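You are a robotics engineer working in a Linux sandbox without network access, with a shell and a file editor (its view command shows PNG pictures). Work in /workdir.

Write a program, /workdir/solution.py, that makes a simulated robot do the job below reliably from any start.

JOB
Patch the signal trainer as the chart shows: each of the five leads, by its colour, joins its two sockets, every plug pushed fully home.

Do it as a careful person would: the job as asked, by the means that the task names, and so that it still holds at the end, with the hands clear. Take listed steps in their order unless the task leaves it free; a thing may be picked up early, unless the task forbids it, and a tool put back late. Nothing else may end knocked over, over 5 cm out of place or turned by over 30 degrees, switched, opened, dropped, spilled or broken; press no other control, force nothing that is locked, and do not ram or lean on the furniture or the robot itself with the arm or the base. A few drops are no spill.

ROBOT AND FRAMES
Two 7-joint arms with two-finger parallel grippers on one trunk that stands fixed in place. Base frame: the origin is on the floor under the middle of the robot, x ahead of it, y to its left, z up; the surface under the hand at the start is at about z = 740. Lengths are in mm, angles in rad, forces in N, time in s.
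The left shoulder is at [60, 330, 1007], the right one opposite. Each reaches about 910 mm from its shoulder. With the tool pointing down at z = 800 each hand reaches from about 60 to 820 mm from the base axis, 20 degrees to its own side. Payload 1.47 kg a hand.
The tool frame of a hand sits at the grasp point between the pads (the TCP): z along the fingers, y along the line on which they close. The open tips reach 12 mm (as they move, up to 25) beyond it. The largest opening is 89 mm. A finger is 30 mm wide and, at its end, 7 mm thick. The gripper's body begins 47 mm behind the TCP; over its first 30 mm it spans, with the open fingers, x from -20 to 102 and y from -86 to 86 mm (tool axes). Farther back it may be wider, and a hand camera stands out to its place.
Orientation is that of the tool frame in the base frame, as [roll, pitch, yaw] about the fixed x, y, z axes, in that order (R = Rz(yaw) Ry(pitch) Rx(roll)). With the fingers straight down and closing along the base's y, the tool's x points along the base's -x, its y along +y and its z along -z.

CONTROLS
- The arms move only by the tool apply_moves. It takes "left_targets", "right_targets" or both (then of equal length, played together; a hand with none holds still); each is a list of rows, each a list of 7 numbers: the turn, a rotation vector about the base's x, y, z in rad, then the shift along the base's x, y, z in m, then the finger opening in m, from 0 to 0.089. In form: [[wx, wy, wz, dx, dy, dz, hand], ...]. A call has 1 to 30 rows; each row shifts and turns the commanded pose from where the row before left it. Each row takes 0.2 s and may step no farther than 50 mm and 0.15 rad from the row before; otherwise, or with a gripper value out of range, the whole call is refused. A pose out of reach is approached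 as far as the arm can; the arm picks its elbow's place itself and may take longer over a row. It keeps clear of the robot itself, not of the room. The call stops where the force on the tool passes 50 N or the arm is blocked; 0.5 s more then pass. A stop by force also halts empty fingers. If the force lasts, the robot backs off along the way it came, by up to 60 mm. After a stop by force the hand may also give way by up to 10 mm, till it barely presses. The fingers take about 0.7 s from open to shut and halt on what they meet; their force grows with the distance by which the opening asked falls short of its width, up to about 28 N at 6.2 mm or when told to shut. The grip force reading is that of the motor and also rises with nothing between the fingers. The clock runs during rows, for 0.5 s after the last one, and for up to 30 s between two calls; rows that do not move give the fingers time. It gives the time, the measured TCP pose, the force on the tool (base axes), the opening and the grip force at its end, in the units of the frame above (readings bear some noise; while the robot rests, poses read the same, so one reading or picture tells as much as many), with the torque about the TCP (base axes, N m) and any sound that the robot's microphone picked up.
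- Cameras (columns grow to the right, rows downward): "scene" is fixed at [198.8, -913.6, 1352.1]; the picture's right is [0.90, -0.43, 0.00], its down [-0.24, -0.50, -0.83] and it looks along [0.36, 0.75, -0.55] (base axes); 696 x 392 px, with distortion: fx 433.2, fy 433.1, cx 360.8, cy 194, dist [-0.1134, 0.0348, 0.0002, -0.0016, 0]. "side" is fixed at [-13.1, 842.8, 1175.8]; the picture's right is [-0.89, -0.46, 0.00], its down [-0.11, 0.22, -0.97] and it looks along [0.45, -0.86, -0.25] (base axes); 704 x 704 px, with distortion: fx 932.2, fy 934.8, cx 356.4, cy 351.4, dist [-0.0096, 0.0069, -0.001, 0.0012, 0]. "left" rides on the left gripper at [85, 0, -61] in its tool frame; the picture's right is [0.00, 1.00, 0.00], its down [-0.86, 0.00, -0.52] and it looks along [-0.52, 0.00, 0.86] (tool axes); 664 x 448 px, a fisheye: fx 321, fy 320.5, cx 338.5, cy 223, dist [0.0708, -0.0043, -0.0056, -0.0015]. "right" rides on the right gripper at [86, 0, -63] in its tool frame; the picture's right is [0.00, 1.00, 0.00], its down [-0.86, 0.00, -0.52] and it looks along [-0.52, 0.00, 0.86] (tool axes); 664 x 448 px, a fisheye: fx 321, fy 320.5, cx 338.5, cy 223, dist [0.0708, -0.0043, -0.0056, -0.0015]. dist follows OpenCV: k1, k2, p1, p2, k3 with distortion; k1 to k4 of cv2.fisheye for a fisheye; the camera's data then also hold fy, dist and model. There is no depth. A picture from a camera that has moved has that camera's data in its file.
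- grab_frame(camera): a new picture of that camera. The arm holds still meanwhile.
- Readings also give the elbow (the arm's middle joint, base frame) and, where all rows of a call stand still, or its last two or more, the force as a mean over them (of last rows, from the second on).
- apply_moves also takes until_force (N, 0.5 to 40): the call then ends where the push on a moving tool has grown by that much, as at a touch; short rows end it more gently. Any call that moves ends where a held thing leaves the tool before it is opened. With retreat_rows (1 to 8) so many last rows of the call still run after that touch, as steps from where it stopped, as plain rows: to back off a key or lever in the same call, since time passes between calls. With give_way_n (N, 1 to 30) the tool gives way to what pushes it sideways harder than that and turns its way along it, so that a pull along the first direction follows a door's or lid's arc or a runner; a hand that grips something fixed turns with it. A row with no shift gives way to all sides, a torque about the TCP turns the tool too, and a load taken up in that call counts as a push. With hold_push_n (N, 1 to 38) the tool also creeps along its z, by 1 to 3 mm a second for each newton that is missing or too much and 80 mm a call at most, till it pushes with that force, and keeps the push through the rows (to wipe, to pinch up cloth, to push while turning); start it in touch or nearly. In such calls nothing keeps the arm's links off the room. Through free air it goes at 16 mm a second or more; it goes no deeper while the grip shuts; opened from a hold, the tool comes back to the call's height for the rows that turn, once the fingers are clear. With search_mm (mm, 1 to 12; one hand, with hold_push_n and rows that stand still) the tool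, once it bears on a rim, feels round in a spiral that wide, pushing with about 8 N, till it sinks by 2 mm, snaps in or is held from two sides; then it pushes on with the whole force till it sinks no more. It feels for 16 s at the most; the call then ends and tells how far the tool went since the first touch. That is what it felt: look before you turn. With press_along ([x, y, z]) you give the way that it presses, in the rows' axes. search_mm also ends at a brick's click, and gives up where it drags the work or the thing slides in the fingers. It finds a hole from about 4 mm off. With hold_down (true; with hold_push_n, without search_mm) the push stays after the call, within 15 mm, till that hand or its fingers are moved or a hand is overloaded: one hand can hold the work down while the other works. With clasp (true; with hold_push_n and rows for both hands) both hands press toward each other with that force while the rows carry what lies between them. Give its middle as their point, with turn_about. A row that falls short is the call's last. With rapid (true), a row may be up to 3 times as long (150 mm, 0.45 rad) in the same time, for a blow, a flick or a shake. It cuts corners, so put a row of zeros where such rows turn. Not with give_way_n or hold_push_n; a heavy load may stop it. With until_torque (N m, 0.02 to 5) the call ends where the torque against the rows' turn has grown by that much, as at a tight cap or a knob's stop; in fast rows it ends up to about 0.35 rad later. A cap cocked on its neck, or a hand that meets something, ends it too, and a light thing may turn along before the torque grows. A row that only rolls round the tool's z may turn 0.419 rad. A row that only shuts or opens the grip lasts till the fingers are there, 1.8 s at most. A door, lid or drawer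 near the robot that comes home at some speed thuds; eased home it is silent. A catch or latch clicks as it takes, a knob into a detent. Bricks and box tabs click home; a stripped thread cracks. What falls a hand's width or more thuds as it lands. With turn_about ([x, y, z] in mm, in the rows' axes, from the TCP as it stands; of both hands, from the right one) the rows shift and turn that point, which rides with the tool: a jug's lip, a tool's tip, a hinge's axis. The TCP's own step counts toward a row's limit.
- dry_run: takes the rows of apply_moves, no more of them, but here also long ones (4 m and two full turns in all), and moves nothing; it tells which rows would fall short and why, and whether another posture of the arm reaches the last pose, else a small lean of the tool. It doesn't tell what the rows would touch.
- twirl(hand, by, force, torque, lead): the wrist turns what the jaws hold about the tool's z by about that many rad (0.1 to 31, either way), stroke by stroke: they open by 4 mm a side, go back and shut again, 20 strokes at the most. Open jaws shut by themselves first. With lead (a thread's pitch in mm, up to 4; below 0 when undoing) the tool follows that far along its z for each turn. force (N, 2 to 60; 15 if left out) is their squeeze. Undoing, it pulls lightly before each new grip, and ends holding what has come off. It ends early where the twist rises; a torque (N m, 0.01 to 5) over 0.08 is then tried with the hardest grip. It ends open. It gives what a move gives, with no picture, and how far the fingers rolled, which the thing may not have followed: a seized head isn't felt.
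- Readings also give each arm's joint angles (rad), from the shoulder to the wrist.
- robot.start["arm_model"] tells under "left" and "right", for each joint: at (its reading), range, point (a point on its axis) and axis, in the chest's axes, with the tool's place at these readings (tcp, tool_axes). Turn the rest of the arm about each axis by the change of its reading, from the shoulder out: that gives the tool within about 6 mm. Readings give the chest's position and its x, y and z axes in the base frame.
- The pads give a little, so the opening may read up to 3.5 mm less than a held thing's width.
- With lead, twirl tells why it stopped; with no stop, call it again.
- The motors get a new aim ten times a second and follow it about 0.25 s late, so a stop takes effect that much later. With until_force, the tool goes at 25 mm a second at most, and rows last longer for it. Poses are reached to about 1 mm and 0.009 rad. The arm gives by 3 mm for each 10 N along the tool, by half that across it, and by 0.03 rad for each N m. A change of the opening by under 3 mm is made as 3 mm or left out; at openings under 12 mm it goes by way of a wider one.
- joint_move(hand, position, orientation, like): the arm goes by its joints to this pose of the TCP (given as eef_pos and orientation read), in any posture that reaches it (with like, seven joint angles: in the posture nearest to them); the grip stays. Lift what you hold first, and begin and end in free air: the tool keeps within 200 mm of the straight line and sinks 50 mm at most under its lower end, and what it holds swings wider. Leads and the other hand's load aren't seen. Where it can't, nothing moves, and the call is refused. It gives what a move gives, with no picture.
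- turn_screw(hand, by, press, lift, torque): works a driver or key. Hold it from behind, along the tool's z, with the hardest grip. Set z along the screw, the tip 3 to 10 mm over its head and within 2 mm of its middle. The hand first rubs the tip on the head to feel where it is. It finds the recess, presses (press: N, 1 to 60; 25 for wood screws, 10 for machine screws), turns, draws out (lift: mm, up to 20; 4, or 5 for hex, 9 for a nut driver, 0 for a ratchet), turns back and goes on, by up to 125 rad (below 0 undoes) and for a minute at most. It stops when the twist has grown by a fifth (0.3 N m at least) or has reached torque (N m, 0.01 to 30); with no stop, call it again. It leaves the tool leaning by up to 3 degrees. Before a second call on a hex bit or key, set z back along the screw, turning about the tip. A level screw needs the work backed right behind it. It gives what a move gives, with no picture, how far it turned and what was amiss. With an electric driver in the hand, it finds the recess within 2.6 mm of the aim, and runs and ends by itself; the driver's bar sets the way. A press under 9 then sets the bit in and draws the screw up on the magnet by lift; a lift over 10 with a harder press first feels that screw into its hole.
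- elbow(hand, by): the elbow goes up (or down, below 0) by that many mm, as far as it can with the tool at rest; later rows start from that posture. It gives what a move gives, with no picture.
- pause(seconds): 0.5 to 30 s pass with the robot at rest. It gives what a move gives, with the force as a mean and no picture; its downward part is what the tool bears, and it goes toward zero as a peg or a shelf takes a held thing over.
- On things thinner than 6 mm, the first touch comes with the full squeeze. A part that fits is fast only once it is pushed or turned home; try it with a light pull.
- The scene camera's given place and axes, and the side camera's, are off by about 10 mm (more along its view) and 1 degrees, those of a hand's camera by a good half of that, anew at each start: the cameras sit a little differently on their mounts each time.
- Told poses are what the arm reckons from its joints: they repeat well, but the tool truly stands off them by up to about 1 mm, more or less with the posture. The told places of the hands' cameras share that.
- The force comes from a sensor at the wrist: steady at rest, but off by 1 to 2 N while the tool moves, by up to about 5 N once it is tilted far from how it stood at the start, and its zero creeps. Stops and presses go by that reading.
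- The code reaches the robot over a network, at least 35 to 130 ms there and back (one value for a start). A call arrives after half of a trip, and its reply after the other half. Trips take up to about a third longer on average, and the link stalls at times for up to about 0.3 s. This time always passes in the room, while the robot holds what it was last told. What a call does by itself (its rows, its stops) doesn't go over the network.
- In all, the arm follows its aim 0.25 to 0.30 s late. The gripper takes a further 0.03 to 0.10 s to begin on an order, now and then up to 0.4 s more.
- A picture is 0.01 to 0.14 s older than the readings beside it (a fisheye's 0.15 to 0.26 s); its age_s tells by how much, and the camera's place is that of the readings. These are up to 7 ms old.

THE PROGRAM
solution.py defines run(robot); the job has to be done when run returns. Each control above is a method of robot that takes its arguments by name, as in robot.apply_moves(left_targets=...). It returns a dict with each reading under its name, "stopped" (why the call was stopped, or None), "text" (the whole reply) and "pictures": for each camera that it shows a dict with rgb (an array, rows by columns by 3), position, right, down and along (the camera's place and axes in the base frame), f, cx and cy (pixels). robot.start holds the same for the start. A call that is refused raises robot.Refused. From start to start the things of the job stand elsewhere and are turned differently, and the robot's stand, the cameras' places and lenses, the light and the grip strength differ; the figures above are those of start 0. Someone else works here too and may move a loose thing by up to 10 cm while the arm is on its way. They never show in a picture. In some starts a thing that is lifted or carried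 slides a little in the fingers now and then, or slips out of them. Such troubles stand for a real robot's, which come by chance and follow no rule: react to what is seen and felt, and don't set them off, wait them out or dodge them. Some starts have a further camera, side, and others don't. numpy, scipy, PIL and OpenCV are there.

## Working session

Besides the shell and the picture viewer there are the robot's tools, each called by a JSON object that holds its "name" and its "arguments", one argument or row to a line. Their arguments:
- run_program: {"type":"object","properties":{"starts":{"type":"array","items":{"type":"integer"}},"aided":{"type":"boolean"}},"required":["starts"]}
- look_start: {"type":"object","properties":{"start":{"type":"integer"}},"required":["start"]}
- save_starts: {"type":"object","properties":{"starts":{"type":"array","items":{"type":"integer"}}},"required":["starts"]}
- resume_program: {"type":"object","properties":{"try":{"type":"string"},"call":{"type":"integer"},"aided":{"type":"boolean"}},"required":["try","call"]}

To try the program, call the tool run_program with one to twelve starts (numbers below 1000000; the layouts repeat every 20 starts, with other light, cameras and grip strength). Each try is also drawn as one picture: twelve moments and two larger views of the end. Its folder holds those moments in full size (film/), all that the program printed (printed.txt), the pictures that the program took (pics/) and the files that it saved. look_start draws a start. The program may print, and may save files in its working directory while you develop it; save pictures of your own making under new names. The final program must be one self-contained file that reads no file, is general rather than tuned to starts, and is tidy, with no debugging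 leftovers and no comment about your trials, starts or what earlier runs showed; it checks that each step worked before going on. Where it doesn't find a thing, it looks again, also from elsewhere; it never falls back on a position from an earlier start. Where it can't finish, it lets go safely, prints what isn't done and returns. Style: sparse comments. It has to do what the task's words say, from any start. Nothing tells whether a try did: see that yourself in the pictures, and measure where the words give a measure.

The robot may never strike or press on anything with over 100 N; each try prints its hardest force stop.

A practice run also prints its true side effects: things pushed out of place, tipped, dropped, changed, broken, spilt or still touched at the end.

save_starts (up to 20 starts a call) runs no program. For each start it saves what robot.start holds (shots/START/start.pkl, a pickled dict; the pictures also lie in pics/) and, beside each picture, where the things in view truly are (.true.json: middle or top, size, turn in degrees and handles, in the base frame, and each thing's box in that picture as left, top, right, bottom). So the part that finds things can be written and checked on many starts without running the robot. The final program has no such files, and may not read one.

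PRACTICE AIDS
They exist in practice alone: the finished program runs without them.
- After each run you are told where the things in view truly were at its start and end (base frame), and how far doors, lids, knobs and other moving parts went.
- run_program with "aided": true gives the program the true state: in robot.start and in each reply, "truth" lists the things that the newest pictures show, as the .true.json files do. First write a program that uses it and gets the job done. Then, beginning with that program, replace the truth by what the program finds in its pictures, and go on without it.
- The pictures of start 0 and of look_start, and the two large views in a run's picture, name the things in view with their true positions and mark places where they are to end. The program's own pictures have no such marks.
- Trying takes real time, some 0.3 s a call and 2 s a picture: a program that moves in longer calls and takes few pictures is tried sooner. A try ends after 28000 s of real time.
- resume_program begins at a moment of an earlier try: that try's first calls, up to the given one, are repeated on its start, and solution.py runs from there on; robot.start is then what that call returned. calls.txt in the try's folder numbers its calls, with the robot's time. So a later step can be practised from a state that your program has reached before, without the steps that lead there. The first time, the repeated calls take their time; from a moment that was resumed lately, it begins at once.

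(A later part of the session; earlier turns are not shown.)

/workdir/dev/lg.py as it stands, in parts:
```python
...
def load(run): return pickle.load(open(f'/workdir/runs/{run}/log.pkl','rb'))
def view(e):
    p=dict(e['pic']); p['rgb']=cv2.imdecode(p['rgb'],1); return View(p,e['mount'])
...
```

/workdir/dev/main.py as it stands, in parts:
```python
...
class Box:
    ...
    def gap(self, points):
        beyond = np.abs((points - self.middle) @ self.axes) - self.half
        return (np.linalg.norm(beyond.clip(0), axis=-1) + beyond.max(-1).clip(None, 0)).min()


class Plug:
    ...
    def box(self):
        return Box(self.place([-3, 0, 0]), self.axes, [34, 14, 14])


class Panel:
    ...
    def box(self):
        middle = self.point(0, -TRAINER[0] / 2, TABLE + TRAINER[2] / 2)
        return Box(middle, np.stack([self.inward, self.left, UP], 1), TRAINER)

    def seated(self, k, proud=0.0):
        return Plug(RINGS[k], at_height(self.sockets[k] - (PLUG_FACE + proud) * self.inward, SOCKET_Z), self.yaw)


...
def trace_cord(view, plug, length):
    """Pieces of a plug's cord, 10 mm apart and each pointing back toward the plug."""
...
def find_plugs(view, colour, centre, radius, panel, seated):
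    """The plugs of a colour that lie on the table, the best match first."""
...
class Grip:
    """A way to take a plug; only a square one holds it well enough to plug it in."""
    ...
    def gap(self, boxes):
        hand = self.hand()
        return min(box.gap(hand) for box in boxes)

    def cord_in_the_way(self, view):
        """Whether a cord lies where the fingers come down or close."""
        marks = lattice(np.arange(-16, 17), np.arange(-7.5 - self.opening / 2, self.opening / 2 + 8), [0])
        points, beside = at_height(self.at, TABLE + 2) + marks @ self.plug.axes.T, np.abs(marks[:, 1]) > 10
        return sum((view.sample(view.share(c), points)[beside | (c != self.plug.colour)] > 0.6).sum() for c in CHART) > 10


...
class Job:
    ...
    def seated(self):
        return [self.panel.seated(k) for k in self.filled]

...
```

```bash
cd /workdir/dev; python3 sum.py $(cd ../runs; ls -d 029_*) | grep -vE "s[0-9]+ .*[0-9] take lean4 z767.3 F[0-9]+ snap [-0-9.]+$"; cat row.py
```

```text
== 029_start280
p12 c47 s1  blue[509.1 -96 ]@73/0.93 2 take NSQ turn-90 z773.6 w25.9 setdown
p67 c366 s0 > inspect -0.5 -0.5 1.00 1.00 0.00 0.00 0.00 0.50 1.50 2.00
p72 c376 s0 END {1, 2, 4, 5, 6, 7, 8, 9, 10, 11} {'red': 2, 'blue': 3, 'yellow': 2, 'green': 2, 'white
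== 029_start283
p6 c15 s1  red[ 584 -329.8 ]@-102/0.86 7 take lean4 z769.8 search F16 snap -0.5
p24 c116 s1  red[641.6 -29.7 ]@58/0.83 1 TAKE-FAIL NSQ turn-80 z773.6 w0.0 DRAG TAKE-FAIL lean4 z766.2 w3.0
p50 c270 s1  yellow[439.1 19 ]@104/0.86 4 take lean4 z767.3 search F16 snap 1.00
p67 c368 s0 > inspect 0.50 0.50 1.50 1.50 0.50 1.00 0.50 1.00 1.50 1.50
p72 c378 s0 END {1, 2, 4, 5, 6, 7, 8, 9, 10, 11} {'red': 3, 'blue': 2, 'yellow': 2, 'green': 2, 'white
== 029_start286
p6 c15 s1  red[ 533.2 -388.3 ]@-90/0.90 7 take NSQ turn90 z773.6 w26.0 setdown
p67 c375 s0 > inspect 0.00 0.00 1.00 1.00 0.50 0.50 0.50 0.50 0.00 0.50
p72 c385 s0 END {1, 2, 4, 5, 6, 7, 8, 9, 10, 11} {'red': 3, 'blue': 2, 'yellow': 2, 'green': 2, 'white
== 029_start291
p8 c19 s3  red[ 603.9 -368 ]@-94/0.92 7 take NSQ lean13 z769.3 w15.6 setdown
p16 c70 s1  red[665.4 28.9 ]@55/0.84 1 take NSQ turn-80 z773.6 w27.9 setdown
p19 c89 s2  red[619.1 39.5 ]@59/0.95 1 take lean4 z767.3 search F20 snap 0.00
p55 c295 s1  yellow[463.4 -39.7 ]@64/0.82 4 take lean4 z767.3 w17.3 F17 snap 0.50
p72 c392 s0 > inspect 0.00 0.00 1.50 1.00 0.00 0.50 0.50 0.50 1.50 1.00
p77 c402 s0 END {1, 2, 4, 5, 6, 7, 8, 9, 10, 11} {'red': 4, 'blue': 2, 'yellow': 2, 'green': 2, 'white
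== 029_start293
p12 c49 s1  green[ 526.2 -355.7 ]@-83/0.89 9 take NSQ lean20 z770.8 w15.5 setdown
p14 c66 s1  green[ 493.4 -313.2 ]@-33/0.96 9 take lean4 z767.3 search F18 snap -0.5
p20 c106 s1  green[465.2 -32.5 ]@88/0.89 6 take lean4 z769.8 w17.7 F18 snap -0.5
p44 c239 s1  white[ 350 -175.4 ]@128/0.80 10 TAKE-FAIL lean4 z769.8 w2.8 DRAG TAKE-FAIL lean4 z766.2 w23.9
p48 c262 s1  white[ 330.2 -129.8 ]@115/0.79 10 take lean4 z769.8 w15.5 F18 snap 0.50
p55 c301 s2  red[547.4 -86.9 ]@45/0.90 1 AIM-NONE DRAG TAKE-FAIL lean4 z766.2 w2.8
p63 c349 s1  blue[505.7 -6.9 ]@68/0.91 2 take lean6 z768.0 F10 snap -0.5
p74 c412 s0 > inspect -0.5 -0.5 0.50 1.00 0.00 0.50 0.00 0.50 0.50 1.00
p79 c422 s0 END {1, 2, 4, 5, 6, 7, 8, 9, 10, 11} {'red': 3, 'blue': 2, 'yellow': 2, 'green': 3, 'white
== 029_start296
p12 c49 s1  blue[ 639.7 -187.1 ]@57/0.92 2 AIM-NONE DRAG TAKE-FAIL lean4 z766.2 w0.3
p14 c63 s1  blue[ 639.8 -186.8 ]@57/0.91 2 AIM-NONE DRAG TAKE-FAIL lean4 z766.2 w0.3
p16 c76 s1  blue[ 639 -187.3 ]@56/0.94 2 AIM-NONE DRAG TAKE-FAIL lean4 z766.2 w0.3
p18 c89 s1  blue[ 639.8 -186.4 ]@56/0.93 2 AIM-NONE DRAG TAKE-FAIL lean4 z766.2 w0.7
p20 c102 s1  red[ 538.6 -466.5 ]@-99/0.84 7 take lean4 z769.8 F16 snap -0.5
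p70 c371 s3  blue[ 636.2 -179.8 ]@55/0.96 2 AIM-NONE DRAG TAKE-FAIL lean4 z766.2 w0.7 DRAG TAKE-FAIL lean4 z766.2 w1.8
p77 c408 s5  blue[ 584.8 -264.4 ]@25/0.94 2 take lean4 z767.3 search F14 snap -0.5
p82 c440 s0 > inspect 0.00 -0.5 0.50 0.50 0.50 0.00 0.50 1.00 0.00 0.00
p87 c450 s0 END {1, 2, 4, 5, 6, 7, 8, 9, 10, 11} {'red': 2, 'blue': 8, 'yellow': 2, 'green': 2, 'white
== 029_start298
p8 c20 s3  blue[ 563.5 -353.1 ]@-85/0.94 8 take NSQ lean20 z770.8 w15.6 setdown
p22 c105 s1  yellow[ 465.9 -387.8 ]@-88/0.90 5 take lean4 z767.3 search F16 snap 0.00
p60 c309 s1  blue[534.4 -6.8 ]@81/0.87 2 take NSQ lean13 z769.3 w15.6 setdown
p73 c394 s0 > inspect -0.5 -0.5 0.50 0.50 0.00 0.00 0.00 0.00 0.00 0.00
p78 c404 s0 END {1, 2, 4, 5, 6, 7, 8, 9, 10, 11} {'red': 2, 'blue': 4, 'yellow': 2, 'green': 2, 'white
== 029_start299
p6 c15 s1  red[ 505 -307.5 ]@-90/0.84 7 take lean4 z769.8 F12 snap 0.00
p18 c81 s1  blue[513.8 -73.8 ]@70/0.84 2 take NSQ lean16 z770.1 w15.7 setdown
p20 c101 s1  red[499.7 2.5 ]@65/0.84 1 take NSQ lean13 z769.3 w15.7 setdown
p24 c124 s2  red[459.9 15.3 ]@-14/0.65 1 take lean4 z769.8 w17.3 search F13 snap 0.50
p30 c159 s1  blue[358.6 -76.5 ]@180/0.81 2 take NSQ turn90 z773.6 w27.2 setdown
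p33 c178 s1  blue[ 327.9 -117.8 ]@119/0.88 2 take lean4 z769.8 search F17 snap 0.00
p74 c418 s0 > inspect 0.50 0.50 2.00 1.50 0.50 1.00 1.00 1.00 1.50 1.50
p79 c428 s0 END {1, 2, 4, 5, 6, 7, 8, 9, 10, 11} {'red': 3, 'blue': 4, 'yellow': 2, 'green': 2, 'white
import sys,numpy as np
# row.py < lines "name x,y x,y ... | trainer x,y": plugs in the order red red blue blue yellow yellow green green white white
K=np.array([1,7,2,8,4,5,6,9,10,11])
for l in sys.stdin:
    if not l.strip(): continue
    name,*p=l.split(); p=np.array([q.split(',') for q in p],float); t=p[10]; p=p[:10]
    A=np.c_[np.ones(10),K-5.5]; c=np.linalg.lstsq(A,p,rcond=None)[0]; u=c[1]/np.linalg.norm(c[1]); n=np.array([-u[1],u[0]])
    r=p-A@c; print(name,'pitch %.2f'%np.linalg.norm(c[1]),'row-to-trainer %.1f, along %.1f'%((t-c[0])@n,(t-c[0])@u),'depth resid',(r@n).round(1),'max along',np.abs(r@u).max().round(1))
```

```bash
cd /workdir/dev; python3 row.py <<'E'
299 550,-47 576,-256 554,-82 581,-290 563,-151 568,-186 572,-221 586,-325 590,-360 594,-395 634,-195
280 547,-123 573,-331 552,-157 577,-366 560,-227 564,-262 569,-296 581,-401 585,-435 590,-470 631,-271
291 680,-33 665,-242 678,-68 662,-277 672,-137 670,-172 667,-207 659,-311 657,-347 654,-382 733,-195
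286 620,-64 582,-271 614,-99 576,-305 601,-168 595,-202 589,-236 570,-340 564,-374 557,-409 656,-231
298 581,-48 591,-258 582,-83 592,-293 586,-153 587,-188 589,-223 594,-328 595,-363 597,-398 653,-203
293 565,-41 563,-251 565,-76 563,-286 564,-146 564,-181 563,-216 563,-321 562,-356 562,-391 629,-199
283 651,-87 670,-296 655,-122 673,-331 661,-191 664,-226 667,-261 676,-366 679,-401 682,-436 730,-238
296 645,-199 634,-409 643,-234 632,-444 640,-304 638,-339 636,-374 630,-479 628,-514 626,-549 702,-360
E
grep -h "cpu" ../runs/029_*/log.txt | sed -E 's/^ *//' | awk '{print $2, $NF}' | sort | uniq -c | sort -k3 -V | tail -20
```

```text
299 pitch 35.06 row-to-trainer 64.7, along -0.3 depth resid [ 0.2 -0.6 -0.3  0.1 -0.1  0.4 -0.1  0.6  0.1 -0.4] max along 0.4
280 pitch 34.99 row-to-trainer 65.1, along -0.1 depth resid [-0.4  0.2  0.4 -0.  -0.1 -0.3  0.5 -0.3 -0.4  0.3] max along 0.4
291 pitch 34.97 row-to-trainer 64.7, along 0.5 depth resid [-0.2  0.4  0.4  0.  -0.4  0.2 -0.2 -0.4  0.3 -0.1] max along 0.7
286 pitch 35.01 row-to-trainer 65.2, along 0.1 depth resid [-0.1 -0.4  0.3 -0.2 -0.2  0.   0.2  0.2  0.4 -0.2] max along 0.5
298 pitch 35.04 row-to-trainer 64.9, along 0.5 depth resid [ 0.2  0.5 -0.4 -0.1  0.3 -0.3  0.1  0.2 -0.4  0. ] max along 0.0
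293 pitch 35.00 row-to-trainer 65.4, along -0.1 depth resid [-0.1 -0.2  0.3  0.1 -0.1  0.2 -0.5  0.4 -0.2  0.1] max along 0.0
283 pitch 35.04 row-to-trainer 64.9, along -0.1 depth resid [-0.6  0.1  0.3  0.   0.3  0.2  0.1 -0.  -0.1 -0.2] max along 0.4
296 pitch 35.05 row-to-trainer 65.4, along -0.1 depth resid [-0.3  0.1 -0.4  0.   0.4  0.3  0.2 -0.1 -0.2 -0.3] max along 0.0
      1 survey cpu2.0
      1 survey cpu2.3
      1 survey cpu2.4
      1 survey cpu2.5
      1 survey cpu2.6
```

```bash
cd /workdir/dev; sed -n '/#4[5-9] /,/#7[5-6] /p' ../runs/029_start296/log.txt | cut -c1-260 | head -80; cat lg.py; python3 lg.py 2 1 - 029_start296:12,13,14,15
```

```text
     #45 t81 r n2 [ 615.3 -442.6  885.1] F [ 0.  -0.9  0.4] w 24.5 J [-1.   1.  -2.9] {'until_force': 6} 
     > secure  8 True
       #46 t82 r n2 [ 615.5 -442.4  884.9] F [-0.1 -0.8  0.5] w 24.5 J [-1.   1.  -2.9]  
       #47 PIC 11 secure
       < track_panel = [2, 3, 4, 5, 6, 10, 11, 0, 1, 7, 9] [ 645.5 -356.6  786. ] -3.04  
       < standing_proud 8 = -0.50  
     < secure = None  
   < insert = None  
 < patch_one = None  
 > survey 
   #48 t84 r n8 [ 520.5 -350.4 1040.9] F [-0.5 -0.5  0.8] w 24.5 J [-1.   1.1 -2.8]  
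   #49 PIC 12 survey
   < track_panel = [0, 2, 3, 6, 10, 11, 1, 4, 7] [ 645.4 -356.4  786. ] -3.00  
 < survey = None [green[ 499.  -132.1  747. ]@86/0.97, green[ 471.8 -501.6  747. ]@-95/0.96, white[ 384.  -139.6  747. ]@89/0.96, red[ 596.7 -100.1  747. ]@77/0.93, blue[ 639.7 -187.1  747. ]@57/0.92, white[ 374.6 -513.   747. ]@-92/0.92, yellow[ 423.4 -514.5 
 < choose = [blue[ 639.7 -187.1  747. ]@57/0.92, 2]  
 > patch_one  blue[ 639.7 -187.1  747. ]@57/0.92 2
   > aim  blue[ 639.7 -187.1  747. ]@57/0.92
     < plan = None  
     #50 t92 r n30 [ 604.9 -236.5  920.1] F [-0.1 -0.7  0.5] w 24.5 J [-0.4  0.7  1.3]  
     #51 t95 r n11 [ 629.7 -202.6  884.2] F [ 0.1 -0.6  0.3] w 24.5 J [-0.2  0.5  2.5]  
     #52 PIC 13 aim
     < plan = None  
   < aim = [blue[ 639.7 -188.1  747. ]@57/0.97, None]  
   #53 t96 r n3 [ 629.7 -202.7  884.3] F [ 0.  -0.7  0.4] w 24.5 J [-0.2  0.5  2.5]  
   > drag  [blue[ 607.6 -231.6  747. ]@46/0.00, blue[ 600.6 -238.8  747. ]@46/0.00, blue[ 594.1 -246.4  747. ]@49/0.00, blue[ 587.6 -254.   747. ]@49/0.00, blue[ 580.6 -261.1  747. ]@46/0.00, blue[ 574.1 -268.7  747. ]@49/0.00, blue[ 567.6 -276.3  747. ]@49/0.
     > take  Grip(sq=True,turn=0,lean=4,w=24.0,z=766.2,held=None)
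       #54 t98 r n4 [ 581.2 -261.1  885.4] F [-0.5 -0.7  0.3] w 24.5 J [-0.3  0.5  2.5]  
       #55 t103 r n4 [ 585.7 -255.7  782.1] F [-0.3 -0.5  0.4] w 24.5 J [-0.2  0.4  2.5] {'until_force': 6} 
       #56 t104 r n1 [ 586.7 -255.5  782. ] F [-0.4 -0.5  0.4] w 24.5 J [-0.2  0.4  2.5] {'until_force': 6} 
       #57 t106 r n8 [ 586.9 -254.4  769.3] F [-0.4 -0.6  1.2] w 24.5 J [-0.2  0.4  2.6] {'until_force': 2.5} stopped in row 8 (right hand): the force on the tool changed by as much as was asked; the commanded pose now lies on the row's line, as far along as t
       #58 t107 r n2 [ 586.8 -254.5  770.4] F [-0.1 -0.7  0.3] w 24.5 J [-0.2  0.4  2.6]  
       #59 t108 r n3 [ 586.8 -254.5  770.4] F [-0.1 -0.6  0.3] w 0.3 J [-0.2  0.4  2.6]  
     < take = False Grip(sq=True,turn=0,lean=4,w=24.0,z=766.2,held=[ 0.6 -0.  23.4]) 
     #60 t110 r n3 [ 586.8 -254.5  770.4] F [-0.1 -0.6  0.3] w 23.4 J [-0.2  0.4  2.6]  
     #61 t115 r n3 [ 581.8 -260.3  885.1] F [ 0.  -0.6  0.1] w 23.4 J [-0.3  0.4  2.5] {'until_force': 6} 
   < drag = True  
 < patch_one = None  
 > survey 
   #62 t118 r n10 [ 519.6 -349.9 1040.7] F [-0.8 -0.7  0.5] w 23.4 J [-0.3  0.3  3. ]  
   #63 PIC 14 survey
   < track_panel = [0, 5, 8, 9, 10, 11, 1, 4, 7] [ 645.6 -356.3  786. ] -2.99  
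 < survey = None [green[ 472.  -501.8  747. ]@-95/0.98, white[ 383.8 -139.7  747. ]@90/0.97, green[ 498.9 -131.9  747. ]@86/0.95, red[596.8 -99.8 747. ]@77/0.94, white[ 374.7 -512.8  747. ]@-92/0.92, blue[ 639.8 -186.8  747. ]@57/0.91, yellow[ 422.3 -144.2  74
 < choose = [blue[ 639.8 -186.8  747. ]@57/0.91, 2]  
 > patch_one  blue[ 639.8 -186.8  747. ]@57/0.91 2
   > aim  blue[ 639.8 -186.8  747. ]@57/0.91
     < plan = None  
     #64 t121 r n11 [ 630.5 -201.2  884.1] F [-0.2 -0.6  0.1] w 23.4 J [-0.2  0.5  2.5]  
     #65 PIC 15 aim
     < plan = None  
   < aim = [blue[ 639.4 -188.   747. ]@57/0.97, None]  
   #66 t123 r n3 [ 630.5 -201.3  884.2] F [-0.4 -0.8  0.3] w 23.4 J [-0.2  0.5  2.5]  
   > drag  [blue[ 607.5 -231.8  747. ]@49/0.00, blue[ 600.4 -238.9  747. ]@45/0.00, blue[ 593.9 -246.5  747. ]@49/0.00, blue[ 587.4 -254.1  747. ]@49/0.00, blue[ 580.3 -261.2  747. ]@45/0.00, blue[ 574.3 -269.2  747. ]@53/0.00, blue[ 568.3 -277.1  747. ]@53/0.
     > take  Grip(sq=True,turn=0,lean=4,w=24.0,z=766.2,held=None)
       #67 t124 r n4 [ 581.  -261.4  885.1] F [-0.7 -0.9  0.2] w 23.4 J [-0.3  0.5  2.5]  
       #68 t129 r n4 [ 586.1 -256.   781.8] F [-0.3 -0.8  0.3] w 23.4 J [-0.3  0.4  2.6] {'until_force': 6} 
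       #69 t130 r n1 [ 586.1 -255.7  782. ] F [-0.1 -0.6  0.4] w 23.4 J [-0.3  0.4  2.6] {'until_force': 6} 
       #70 t132 r n8 [ 586.6 -255.2  769.4] F [-0.6 -0.8  1.5] w 23.4 J [-0.3  0.4  2.6] {'until_force': 2.5} stopped in row 8 (right hand): the force on the tool changed by as much as was asked; the commanded pose now lies on the row's line, as far along as t
       #71 t133 r n2 [ 586.4 -255.2  770.5] F [-0.4 -0.7  0.4] w 23.4 J [-0.3  0.4  2.6]  
       #72 t135 r n3 [ 586.4 -255.2  770.5] F [-0.4 -0.6  0.4] w 0.3 J [-0.3  0.4  2.6]  
     < take = False Grip(sq=True,turn=0,lean=4,w=24.0,z=766.2,held=[ 0.2 -0.  23.5]) 
     #73 t136 r n3 [ 586.4 -255.2  770.5] F [-0.4 -0.6  0.4] w 24.5 J [-0.3  0.4  2.6]  
     #74 t141 r n3 [ 581.3 -262.1  884.9] F [-0.4 -0.2  0.2] w 24.5 J [-0.3  0.5  2.5] {'until_force': 6} 
   < drag = True  
 < patch_one = None  
 > survey 
   #75 t144 r n10 [ 520.4 -350.1 1040.7] F [-0.4 -0.7  0.4] w 24.5 J [-0.3  0.3  3. ]  
import sys,pickle; sys.path.insert(0,'/workdir/dev')
from main import *
import main
np.set_printoptions(precision=1,suppress=True,legacy='1.25',linewidth=200)
def load(run): return pickle.load(open(f'/workdir/runs/{run}/log.pkl','rb'))
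def view(e):
    p=dict(e['pic']); p['rgb']=cv2.imdecode(p['rgb'],1); return View(p,e['mount'])
def things(e,name):
    t=e['truth']; t=t['things'] if isinstance(t,dict) else (t or [])
    return [np.array(x['centre']) for x in t if x['name']==name]
def tile(ims,cols,out='/workdir/view/a.png'):
    ims=list(ims)
    while len(ims)%cols: ims.append(ims[0]*0)
    cv2.imwrite(out,np.vstack([np.hstack(ims[i:i+cols]) for i in range(0,len(ims),cols)])[...,::-1])
def prep(rgb,label,crop=None,sc=1,gamma=.8):
    im=rgb[::-1,::-1]
    if crop: im=im[crop[1]:crop[3],crop[0]:crop[2]]
    im=cv2.resize(np.ascontiguousarray(im),None,fx=sc,fy=sc,interpolation=cv2.INTER_CUBIC if sc>1 else cv2.INTER_AREA)
    im=(255*(im/255)**gamma).astype(np.uint8); cv2.putText(im,label,(4,14),0,.5,(255,255,0),1); return im
if __name__=='__main__':
    # lg.py cols scale crop|- run:i,j,k ...
    cols,sc=int(sys.argv[1]),float(sys.argv[2]); crop=None if sys.argv[3]=='-' else list(map(int,sys.argv[3].split(','))); ims=[]
    for a in sys.argv[4:]:
        run,ids=a.split(':'); L=load(run)
        ids=[i for i,e in enumerate(L) if e['tag']==ids] if ids[0].isalpha() else map(int,ids.split(','))
        ims+=[prep(cv2.imdecode(L[i]['pic']['rgb'],1),f"{run[-2:]} {i} {L[i]['tag']} #{L[i]['call']}",crop,sc) for i in ids]
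    tile(ims,cols)
```

View /workdir/view/a.png

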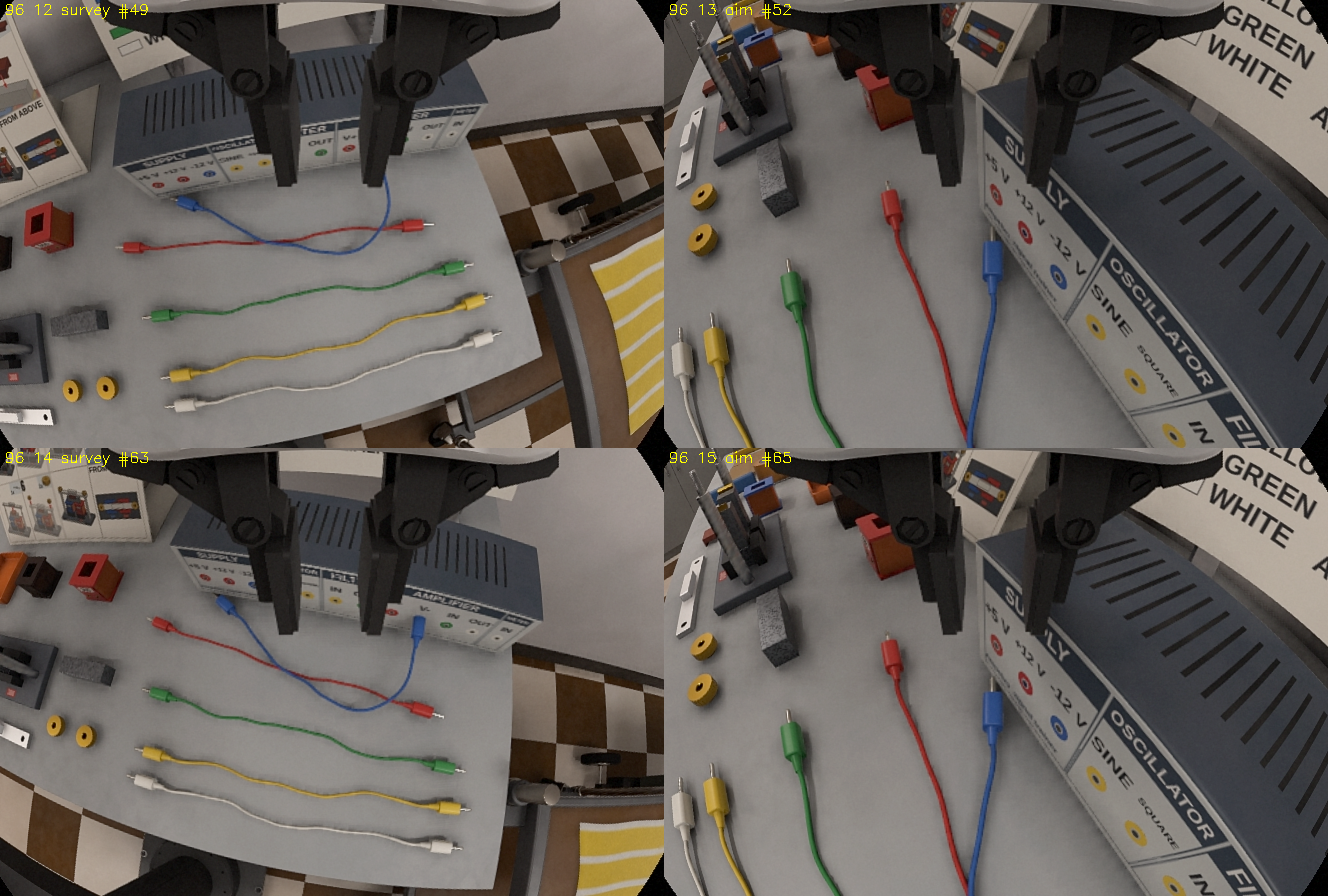

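```bash
cd /workdir/dev; sed -n '/#36[5-9] /,/#41[0-2] /p' ../runs/029_start296/log.txt | cut -c1-230 | head -110; python3 lg.py 3 0.66 - 029_start296:68,69,70,71,72,73,74,75,76
```

```text
   #365 t736 r n9 [ 521.4 -349.4 1040.4] F [-0.2 -0.4  0.4] w 24.5 J [-1.2  1.5 -2.5]  
   #366 PIC 68 survey
   #367 t739 r n0 [ 521.8 -349.9 1040.5] F [0.4 0.1 0.3] w 24.5 J [-0.2  0.1 -2.9] {'hand': 'right'} 
   < track_panel = [0, 2, 3, 6, 10, 11] [ 645.7 -356.   786. ] -3.03  
   #368 t741 r n7 [ 504.  -177.6  959.8] F [0.4 0.5 0.1] w 24.5 J [ 0.   0.3 -2.9]  
   #369 PIC 69 survey
   < track_panel = [0, 4, 5, 6, 7, 8, 9, 10, 11, 3] [ 646.5 -356.2  786. ] -3.12  
   #370 t744 r n11 [ 488.1 -518.5  959.9] F [ 0.1 -0.3  0.5] w 24.5 J [-0.4 -0.  -3. ]  
   #371 PIC 70 survey
   < track_panel = [3, 4, 5, 6, 7, 8, 9, 2] [ 646.5 -355.3  786. ] -3.00  
 < survey = None [blue[ 636.2 -179.8  747. ]@55/0.96] 
 < choose = [blue[ 636.2 -179.8  747. ]@55/0.96, 2]  
 > patch_one  blue[ 636.2 -179.8  747. ]@55/0.96 2
   > aim  blue[ 636.2 -179.8  747. ]@55/0.96
     < plan = None  
     #372 t751 r n30 [ 602.  -248.1  896.9] F [0.3 0.  0.3] w 24.5 J [ 0.2 -0.   1.5]  
     #373 t753 r n8 [ 625.7 -194.3  884.2] F [0.3 0.4 0.2] w 24.5 J [ 0.3 -0.1  2.3]  
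     #374 PIC 71 aim
     < plan = Grip(sq=False,turn=-80,lean=0,w=54,z=773.6,held=None)  
     #375 t760 r n30 [ 619.3 -182.5  884.3] F [ 0.6 -0.5  0.4] w 54.2 J [-0.2  0.6 -1.5]  
     #376 t762 r n8 [ 617.7 -179.2  884.5] F [-0.   0.3  0.8] w 54.2 J [-0.3  0.7 -2.2]  
     #377 PIC 72 aim
     < plan = None  
   < aim = [blue[ 636.7 -180.6  747. ]@55/0.91, None]  
   #378 t764 r n3 [ 617.7 -179.4  884.4] F [-0.1  0.4  0.7] w 54.2 J [-0.3  0.7 -2.2]  
   > drag  [17] -60 
     > take  Grip(sq=True,turn=0,lean=4,w=24.0,z=766.2,held=None)
       #379 t770 r n30 [ 566.7 -260.6  884.2] F [0.  0.4 0.4] w 24.5 J [0.  0.1 1.5]  
       #380 t773 r n8 [ 556.5 -276.5  883.8] F [-0.2  0.4  0.4] w 24.5 J [ 0.1 -0.   2.2]  
       #381 t778 r n4 [ 559.4 -270.2  782.5] F [-0.2  0.4  0.9] w 24.5 J [0.1 0.  2.2] {'until_force': 6} 
       #382 t778 r n1 [ 560.3 -269.   782. ] F [-0.2  0.2  0.9] w 24.5 J [0.1 0.  2.2] {'until_force': 6} 
       #383 t781 r n8 [ 560.7 -268.4  768. ] F [-0.1  0.3  1.7] w 24.5 J [0.1 0.  2.2] {'until_force': 2.5} stopped in row 8 (right hand): the force on the tool changed by as much as was asked; the commanded pose now lies on the r
       #384 t782 r n2 [ 560.7 -268.4  768.1] F [0.3 0.4 1. ] w 24.5 J [0.1 0.  2.2]  
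       #385 t783 r n3 [ 560.7 -268.4  768.1] F [0.3 0.3 0.7] w 0.7 J [0.1 0.  2.2]  
     < take = False Grip(sq=True,turn=0,lean=4,w=24.0,z=766.2,held=[ 0.4  0.  21.1]) 
     #386 t784 r n3 [ 560.7 -268.4  768.1] F [0.3 0.4 0.6] w 24.1 J [0.1 0.  2.2]  
     #387 t790 r n3 [ 556.9 -275.6  885.5] F [0.2 0.4 0.6] w 24.1 J [0.1 0.  2.2] {'until_force': 6} 
   < drag = True  
 < patch_one = None  
 > survey 
   #388 t792 r n10 [ 521.6 -348.2 1039.7] F [0.2 0.  0.8] w 24.1 J [ 0.1 -0.1  3. ]  
   #389 PIC 73 survey
   < track_panel = [0, 5, 8, 9, 10, 11, 2] [ 646.1 -356.   786. ] -3.06  
   #390 t795 r n7 [ 505.3 -178.5  960.9] F [0.6 0.4 0.2] w 24.1 J [0.3 0.1 3. ]  
   #391 PIC 74 survey
   < track_panel = [2, 3, 4, 5, 6, 7, 8, 9] [ 646.1 -356.1  786. ] -3.05  
   #392 t798 r n11 [ 487.3 -518.   960. ] F [ 0.3 -0.2  0.4] w 24.1 J [-0.1 -0.3  2.9]  
   #393 PIC 75 survey
   < track_panel = [2, 3, 4, 5, 6, 7, 11, 0] [ 646.3 -355.4  786. ] -2.94  
   #394 t800 r n8 [ 386.1 -342.5  939.6] F [0.2 0.4 0.3] w 24.1 J [ 0.1 -0.1  3. ]  
   #395 PIC 76 survey
   < track_panel = [11, 2, 3] [ 645.7 -356.4  786. ] -2.98  
 < survey = None [] 
 > haul_in  blue[ 628.4 -443.1  786. ]@-3/0.00
   > drag  [17] 90 
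     > take  Grip(sq=True,turn=0,lean=4,w=24.0,z=766.2,held=None)
       #396 t807 r n30 [ 554.6 -267.3  888.2] F [0.4 0.6 0.2] w 24.1 J [ 0.3 -0.1 -0.7]  
       #397 t809 r n4 [ 565.4 -261.9  885.3] F [0.3 0.  0.5] w 24.1 J [ 0.3 -0.1 -0.9]  
       #398 t814 r n4 [ 564.2 -269.7  782.2] F [0.5 0.4 0.1] w 24.1 J [ 0.3 -0.1 -0.9] {'until_force': 6} 
       #399 t814 r n1 [ 564.1 -269.7  782.2] F [0.5 0.3 0.2] w 24.1 J [ 0.3 -0.1 -0.9] {'until_force': 6} 
       #400 t817 r n8 [ 561.6 -270.2  766.3] F [0.6 0.2 0.6] w 24.1 J [ 0.3 -0.1 -0.9] {'until_force': 2.5} stopped in row 8 (right hand): the force on the tool changed by as much as was asked; the commanded pose now lies on the r
       #401 t818 r n2 [ 561.6 -270.3  767.4] F [0.6 0.  0.2] w 24.1 J [ 0.3 -0.1 -0.9]  
       #402 t820 r n3 [ 561.7 -270.3  767.4] F [0.7 0.1 0.2] w 1.8 J [ 0.3 -0.1 -0.9]  
     < take = False Grip(sq=True,turn=0,lean=4,w=24.0,z=766.2,held=[ 0.4  0.  20.4]) 
     #403 t821 r n1 [ 561.7 -270.1  792.4] F [0.3 0.1 0.3] w 1.8 J [ 0.3 -0.1 -0.9] {'until_force': 6} 
     #404 t826 r n5 [ 506.1 -350.7  792. ] F [0.4 0.4 0.4] w 1.8 J [ 0.2 -0.2 -1.1] {'until_force': 6} 
     #405 t828 r n3 [ 506.1 -350.7  792. ] F [0.5 0.4 0.4] w 23.4 J [ 0.2 -0.2 -1.1]  
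     #406 t832 r n3 [ 508.9 -345.1  885.6] F [0.2 0.1 0.1] w 23.4 J [ 0.2 -0.2 -1.1] {'until_force': 6} 
   < drag = True  
 < haul_in = True  
 > survey 
   #407 t836 r n18 [ 520.2 -349.9 1038.4] F [0.5 0.1 0.4] w 23.4 J [ 0.1 -0.2 -3. ]  
   #408 PIC 77 survey
   < track_panel = [0, 2, 3, 6, 10, 11] [ 645.8 -356.2  786. ] -3.00  
 < survey = None [blue[ 584.8 -264.4  747. ]@25/0.94] 
 < choose = [blue[ 584.8 -264.4  747. ]@25/0.94, 2]  
 > patch_one  blue[ 584.8 -264.4  747. ]@25/0.94 2
   > aim  blue[ 584.8 -264.4  747. ]@25/0.94
     < plan = Grip(sq=True,turn=0,lean=4,w=20,z=767.3,held=None)  
     #409 t839 r n10 [ 569.3 -272.2  885.9] F [0.5 0.3 0.2] w 19.6 J [-1.   1.2 -3.1]  
     #410 PIC 78 aim
```

View /workdir/view/a.png

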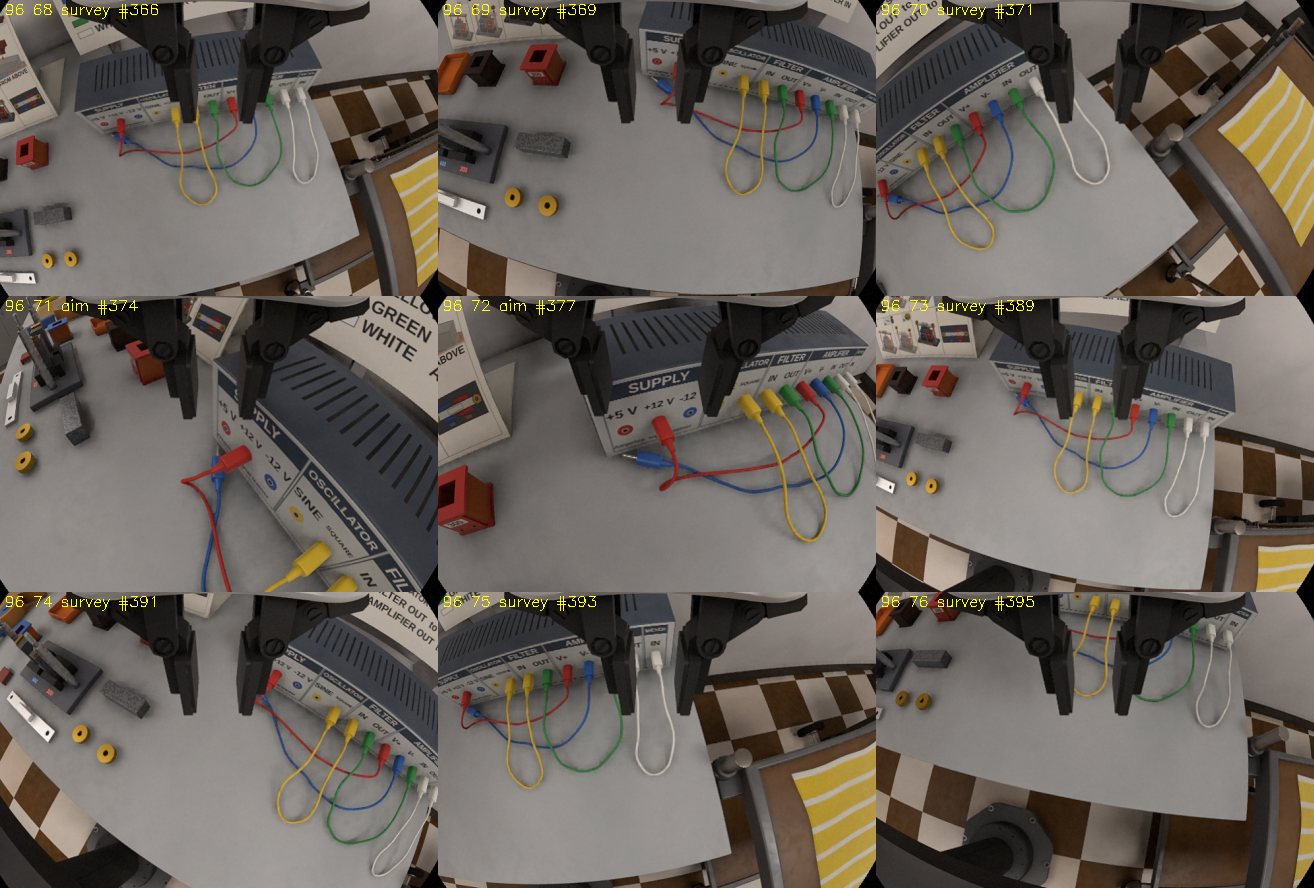

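```bash
cd /workdir/dev; cat > t_drag.py <<'E'
from lg import *
def case(run,io,ia,colour,at):
    L=load(run); ov,av=view(L[io]),view(L[ia]); panel=Panel(*L[ia]['panel']); seated=[panel.seated(k) for k in L[ia]['filled']]
    p=find_plugs(av,colour,np.array([*at,747.]),40,panel,seated)[0]
    for name,v in (('aim',av),('over',ov)):
        print(run,name)
        for pc in trace_cord(v,p,190)[2:]:
            out=[]
            for o in (24,16):
                g=Grip(pc,opening=o,back=0,lift=1.1); out.append((o,round(g.gap([panel.box()]+[s.box() for s in seated]),1),int(g.cord_in_the_way(av)),int(g.cord_in_the_way(ov))))
            print('  ',pc.at[:2],round(np.degrees(pc.yaw)),out)
case('029_start296',12,13,'blue',(639.7,-187))
case('029_start296',68,72,'blue',(636,-180))
E
python3 t_drag.py
```

```text
029_start296 aim
   [ 607.6 -231.6] 46 [(24, -9.8, 0, 0), (16, -6.8, 0, 0)]
   [ 600.6 -238.8] 46 [(24, -3.2, 0, 0), (16, -0.2, 0, 0)]
   [ 594.1 -246.4] 49 [(24, 0.7, 1, 1), (16, 3.9, 0, 0)]
   [ 587.6 -254. ] 49 [(24, 6.8, 1, 1), (16, 10.0, 1, 1)]
   [ 580.6 -261.1] 46 [(24, 15.6, 1, 1), (16, 18.6, 1, 1)]
   [ 574.1 -268.7] 49 [(24, 19.5, 1, 1), (16, 22.7, 1, 1)]
   [ 567.6 -276.3] 49 [(24, 25.6, 1, 1), (16, 28.8, 1, 1)]
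029_start296 over
   [ 607.9 -231.4] 46 [(24, -10.1, 0, 0), (16, -7.1, 0, 0)]
   [ 600.9 -238.5] 46 [(24, -3.5, 0, 0), (16, -0.5, 0, 0)]
   [ 593.9 -245.7] 46 [(24, 3.1, 1, 1), (16, 6.1, 0, 0)]
   [ 587.4 -253.3] 49 [(24, 7.0, 1, 1), (16, 10.2, 1, 1)]
   [ 580.4 -260.5] 46 [(24, 15.8, 1, 1), (16, 18.8, 1, 1)]
   [ 573.9 -268.1] 49 [(24, 19.7, 1, 1), (16, 22.9, 1, 1)]
   [ 568.  -276.1] 53 [(24, 23.4, 1, 1), (16, 26.7, 1, 1)]
   [ 563.1 -284.8] 61 [(24, 24.8, 1, 1), (16, 28.4, 1, 1)]
   [ 558.8 -293.9] 65 [(24, 27.5, 0, 1), (16, 31.2, 0, 1)]
   [ 555.2 -303.2] 69 [(24, 29.8, 0, 1), (16, 33.6, 0, 1)]
   [ 551.5 -312.5] 69 [(24, 33.0, 0, 1), (16, 36.8, 0, 1)]
   [ 547.3 -321.5] 65 [(24, 37.6, 0, 1), (16, 41.3, 0, 1)]
   [ 542.4 -330.3] 61 [(24, 43.1, 0, 1), (16, 46.7, 0, 1)]
   [ 538.2 -339.3] 65 [(24, 45.8, 0, 1), (16, 49.5, 0, 1)]
   [ 534.5 -348.6] 69 [(24, 48.1, 0, 1), (16, 51.9, 0, 0)]
   [ 530.8 -357.9] 69 [(24, 48.3, 0, 0), (16, 51.5, 0, 0)]
   [ 528.5 -367.6] 76 [(24, 45.1, 0, 0), (16, 47.9, 0, 0)]
029_start296 aim
   [ 602.9 -224.7] 39 [(24, 0.3, 1, 1), (16, 3.0, 1, 1)]
   [ 595.2 -231. ] 39 [(24, 7.7, 1, 1), (16, 10.4, 1, 1)]
   [ 587.9 -237.9] 43 [(24, 12.1, 1, 1), (16, 15.0, 1, 1)]
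   [ 581.1 -245.2] 47 [(24, 16.3, 1, 1), (16, 19.3, 1, 1)]
   [ 573.8 -252. ] 43 [(24, 20.3, 1, 1), (16, 20.6, 1, 1)]
   [ 566.9 -259.3] 47 [(24, 20.6, 1, 1), (16, 21.1, 0, 1)]
   [ 561.1 -267.4] 55 [(24, 20.7, 0, 1), (16, 21.2, 0, 0)]
   [ 556.5 -276.3] 62 [(24, 20.8, 0, 1), (16, 21.4, 0, 1)]
   [ 553.  -285.7] 70 [(24, 20.8, 0, 1), (16, 21.6, 0, 1)]
   [ 550.2 -295.3] 74 [(24, 21.2, 1, 1), (16, 22.2, 1, 1)]
   [ 547.4 -304.9] 74 [(24, 21.9, 1, 1), (16, 23.3, 1, 1)]
   [ 543.9 -314.2] 70 [(24, 22.9, 1, 1), (16, 24.8, 1, 1)]
   [ 540.5 -323.6] 70 [(24, 24.1, 1, 1), (16, 26.1, 1, 1)]
   [ 537. -333.] 70 [(24, 25.8, 0, 1), (16, 28.0, 0, 1)]
   [ 534.2 -342.6] 74 [(24, 28.0, 1, 1), (16, 30.2, 1, 1)]
   [ 532.  -352.4] 77 [(24, 28.1, 1, 1), (16, 30.9, 1, 1)]
   [ 529.9 -362.1] 77 [(24, 28.8, 1, 1), (16, 31.6, 1, 1)]
029_start296 over
```

```bash
cd /workdir/dev; sed -n '/#11[5-6] /,/#14[0-2] /p' ../runs/029_start283/log.txt | cut -c1-200 | head -60; python3 lg.py 3 0.66 - 029_start283:24,25,26,27,28,29
```

```text
   #115 t218 r n8 [ 549.9 -253.9 1040.1] F [-0.7 -0.7 -0. ] w 24.4 J [-0.8  1.3 -2.6]  
   #116 PIC 24 survey
   #117 t219 r n0 [ 549.9 -253.8 1040.1] F [-0.3 -0.5 -0.7] w 24.4 J [-0.4  0.6 -2.8] {'hand': 'right'} 
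   < track_panel = [0, 2, 3, 6, 10, 11, 5] [ 674.2 -243.1  785. ] 4.94  
 < survey = None [white[417.5 -30.8 747. ]@87/0.93, green[ 503.4 -397.5  747. ]@-91/0.89, green[507.2 -27.6 747. ]@89/0.88, yellow[ 479.6 -314.7  747. ]@-81/0.88, yellow[424.8  50.7 747. ]@99/0.85, wh
 < choose = [red[641.6 -29.7 747. ]@58/0.83, 1]  
 > patch_one  red[641.6 -29.7 747. ]@58/0.83 1
   > aim  red[641.6 -29.7 747. ]@58/0.83
     < plan = Grip(sq=False,turn=-80,lean=0,w=54,z=773.6,held=None)  
     #118 t223 r n10 [628.1 -28.  884.6] F [ 0.   0.1 -0.1] w 54.4 J [ 0.1  0.5 -2.1]  
     #119 PIC 25 aim
     < plan = Grip(sq=False,turn=-80,lean=0,w=54,z=773.6,held=None)  
   < aim = [red[642.6 -29.1 747. ]@57/0.95, Grip(sq=False,turn=-80,lean=0,w=54,z=773.6,held=None)]  
   > take  Grip(sq=False,turn=-80,lean=0,w=54,z=773.6,held=None)
     #120 t224 r n3 [629.4 -27.7 885.1] F [-0.3 -0.1 -0. ] w 54.4 J [ 0.1  0.5 -2.1]  
     #121 t229 r n4 [629.6 -27.7 789.9] F [-0.4 -0.2 -0.1] w 54.4 J [ 0.2  0.5 -2. ] {'until_force': 6} 
     #122 t230 r n1 [629.6 -27.8 790. ] F [-0.4 -0.2 -0.1] w 54.4 J [ 0.2  0.5 -2. ] {'until_force': 6} 
     #123 t232 r n8 [628.7 -26.5 775.3] F [-1.   0.  -0.4] w 54.4 J [ 0.2  0.5 -2. ] {'until_force': 2.5} stopped in row 8 (right hand): the force on the tool changed by as much as was asked; the comm
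     #124 t233 r n2 [629.1 -26.6 777.1] F [-0.6 -0.1 -0.1] w 54.4 J [ 0.2  0.5 -2. ]  
     #125 t234 r n3 [629.  -26.8 778.6] F [-0.8 -0.   2.6] w 0.0 J [ 0.2  0.5 -2. ]  
   < take = False Grip(sq=False,turn=-80,lean=0,w=54,z=773.6,held=[-13.3   0.   31.7]) 
   #126 t236 r n3 [629.  -25.9 779.2] F [-0.7  0.8  3.5] w 24.1 J [ 0.2  0.5 -2. ]  
   #127 t240 r n3 [628.4 -26.9 883. ] F [-0.1 -0.1 -0.1] w 24.1 J [ 0.1  0.5 -2.1] {'until_force': 6} 
   > drag  [17] -60 
     > take  Grip(sq=True,turn=0,lean=4,w=24.0,z=766.2,held=None)
       #128 t247 r n30 [598.5 -99.5 886.3] F [-0.2 -0.4  0.1] w 24.1 J [ 0.5 -0.2  1.7]  
       #129 t249 r n7 [ 593.6 -110.5  886.9] F [-0.2 -0.1  0.1] w 24.1 J [ 0.6 -0.3  2.3]  
       #130 t254 r n4 [ 597.5 -105.4  782. ] F [-0.5  0.3  0.8] w 24.1 J [ 0.6 -0.2  2.3] {'until_force': 6} 
       #131 t255 r n1 [ 597.5 -105.4  782.2] F [-0.6  0.2  0.5] w 24.1 J [ 0.6 -0.2  2.3] {'until_force': 6} 
       #132 t257 r n8 [ 598.4 -103.9  766.7] F [-0.6  0.2  2.1] w 24.1 J [ 0.6 -0.2  2.3] {'until_force': 2.5} 
       #133 t258 r n3 [ 598.3 -103.8  765.8] F [-0.3 -0.3  1.1] w 3.0 J [ 0.6 -0.2  2.3]  
     < take = False Grip(sq=True,turn=0,lean=4,w=24.0,z=766.2,held=[ 0.6 -0.  18.8]) 
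     #134 t260 r n1 [ 597.9 -103.8  790.9] F [-0.4 -0.1 -0.2] w 3.0 J [ 0.6 -0.2  2.3] {'until_force': 6} 
     #135 t265 r n5 [ 527.5 -158.9  790.5] F [-0.4 -0.1 -0.2] w 3.0 J [ 0.6 -0.3  2.2] {'until_force': 6} 
     #136 t266 r n3 [ 526.4 -158.6  790.7] F [-0.3 -0.1 -0. ] w 24.1 J [ 0.6 -0.3  2.2]  
     #137 t270 r n3 [ 523.8 -165.4  885.6] F [-0.3  0.   0. ] w 24.1 J [ 0.6 -0.3  2.3] {'until_force': 6} 
   < drag = True  
 < patch_one = None  
 > survey 
   #138 t273 r n10 [ 548.9 -253.9 1039.3] F [-0.3 -0.5 -0.4] w 24.1 J [ 0.5 -0.4  2.9]  
   #139 PIC 26 survey
   < track_panel = [0, 4, 7, 8, 9, 10, 11, 5] [ 674.8 -243.5  785. ] 4.93  
 < survey = None [white[418.2 -30.8 747. ]@88/0.92, green[ 503.9 -397.4  747. ]@-91/0.91, yellow[ 480.1 -314.8  747. ]@-81/0.89, green[507.8 -28.5 747. ]@90/0.88, white[ 401.6 -403.1  747. ]@-94/0.87,
 < choose = [red[569.8 -94.6 747. ]@46/0.85, 1]  
 > patch_one  red[569.8 -94.6 747. ]@46/0.85 1
   > aim  red[569.8 -94.6 747. ]@46/0.85
     < plan = Grip(sq=True,turn=0,lean=4,w=24,z=767.3,held=None)  
     #140 t276 r n8 [ 557.5 -107.8  885.6] F [-0.   0.3 -0.2] w 24.1 J [ 0.7 -0.3  2.7]  
```

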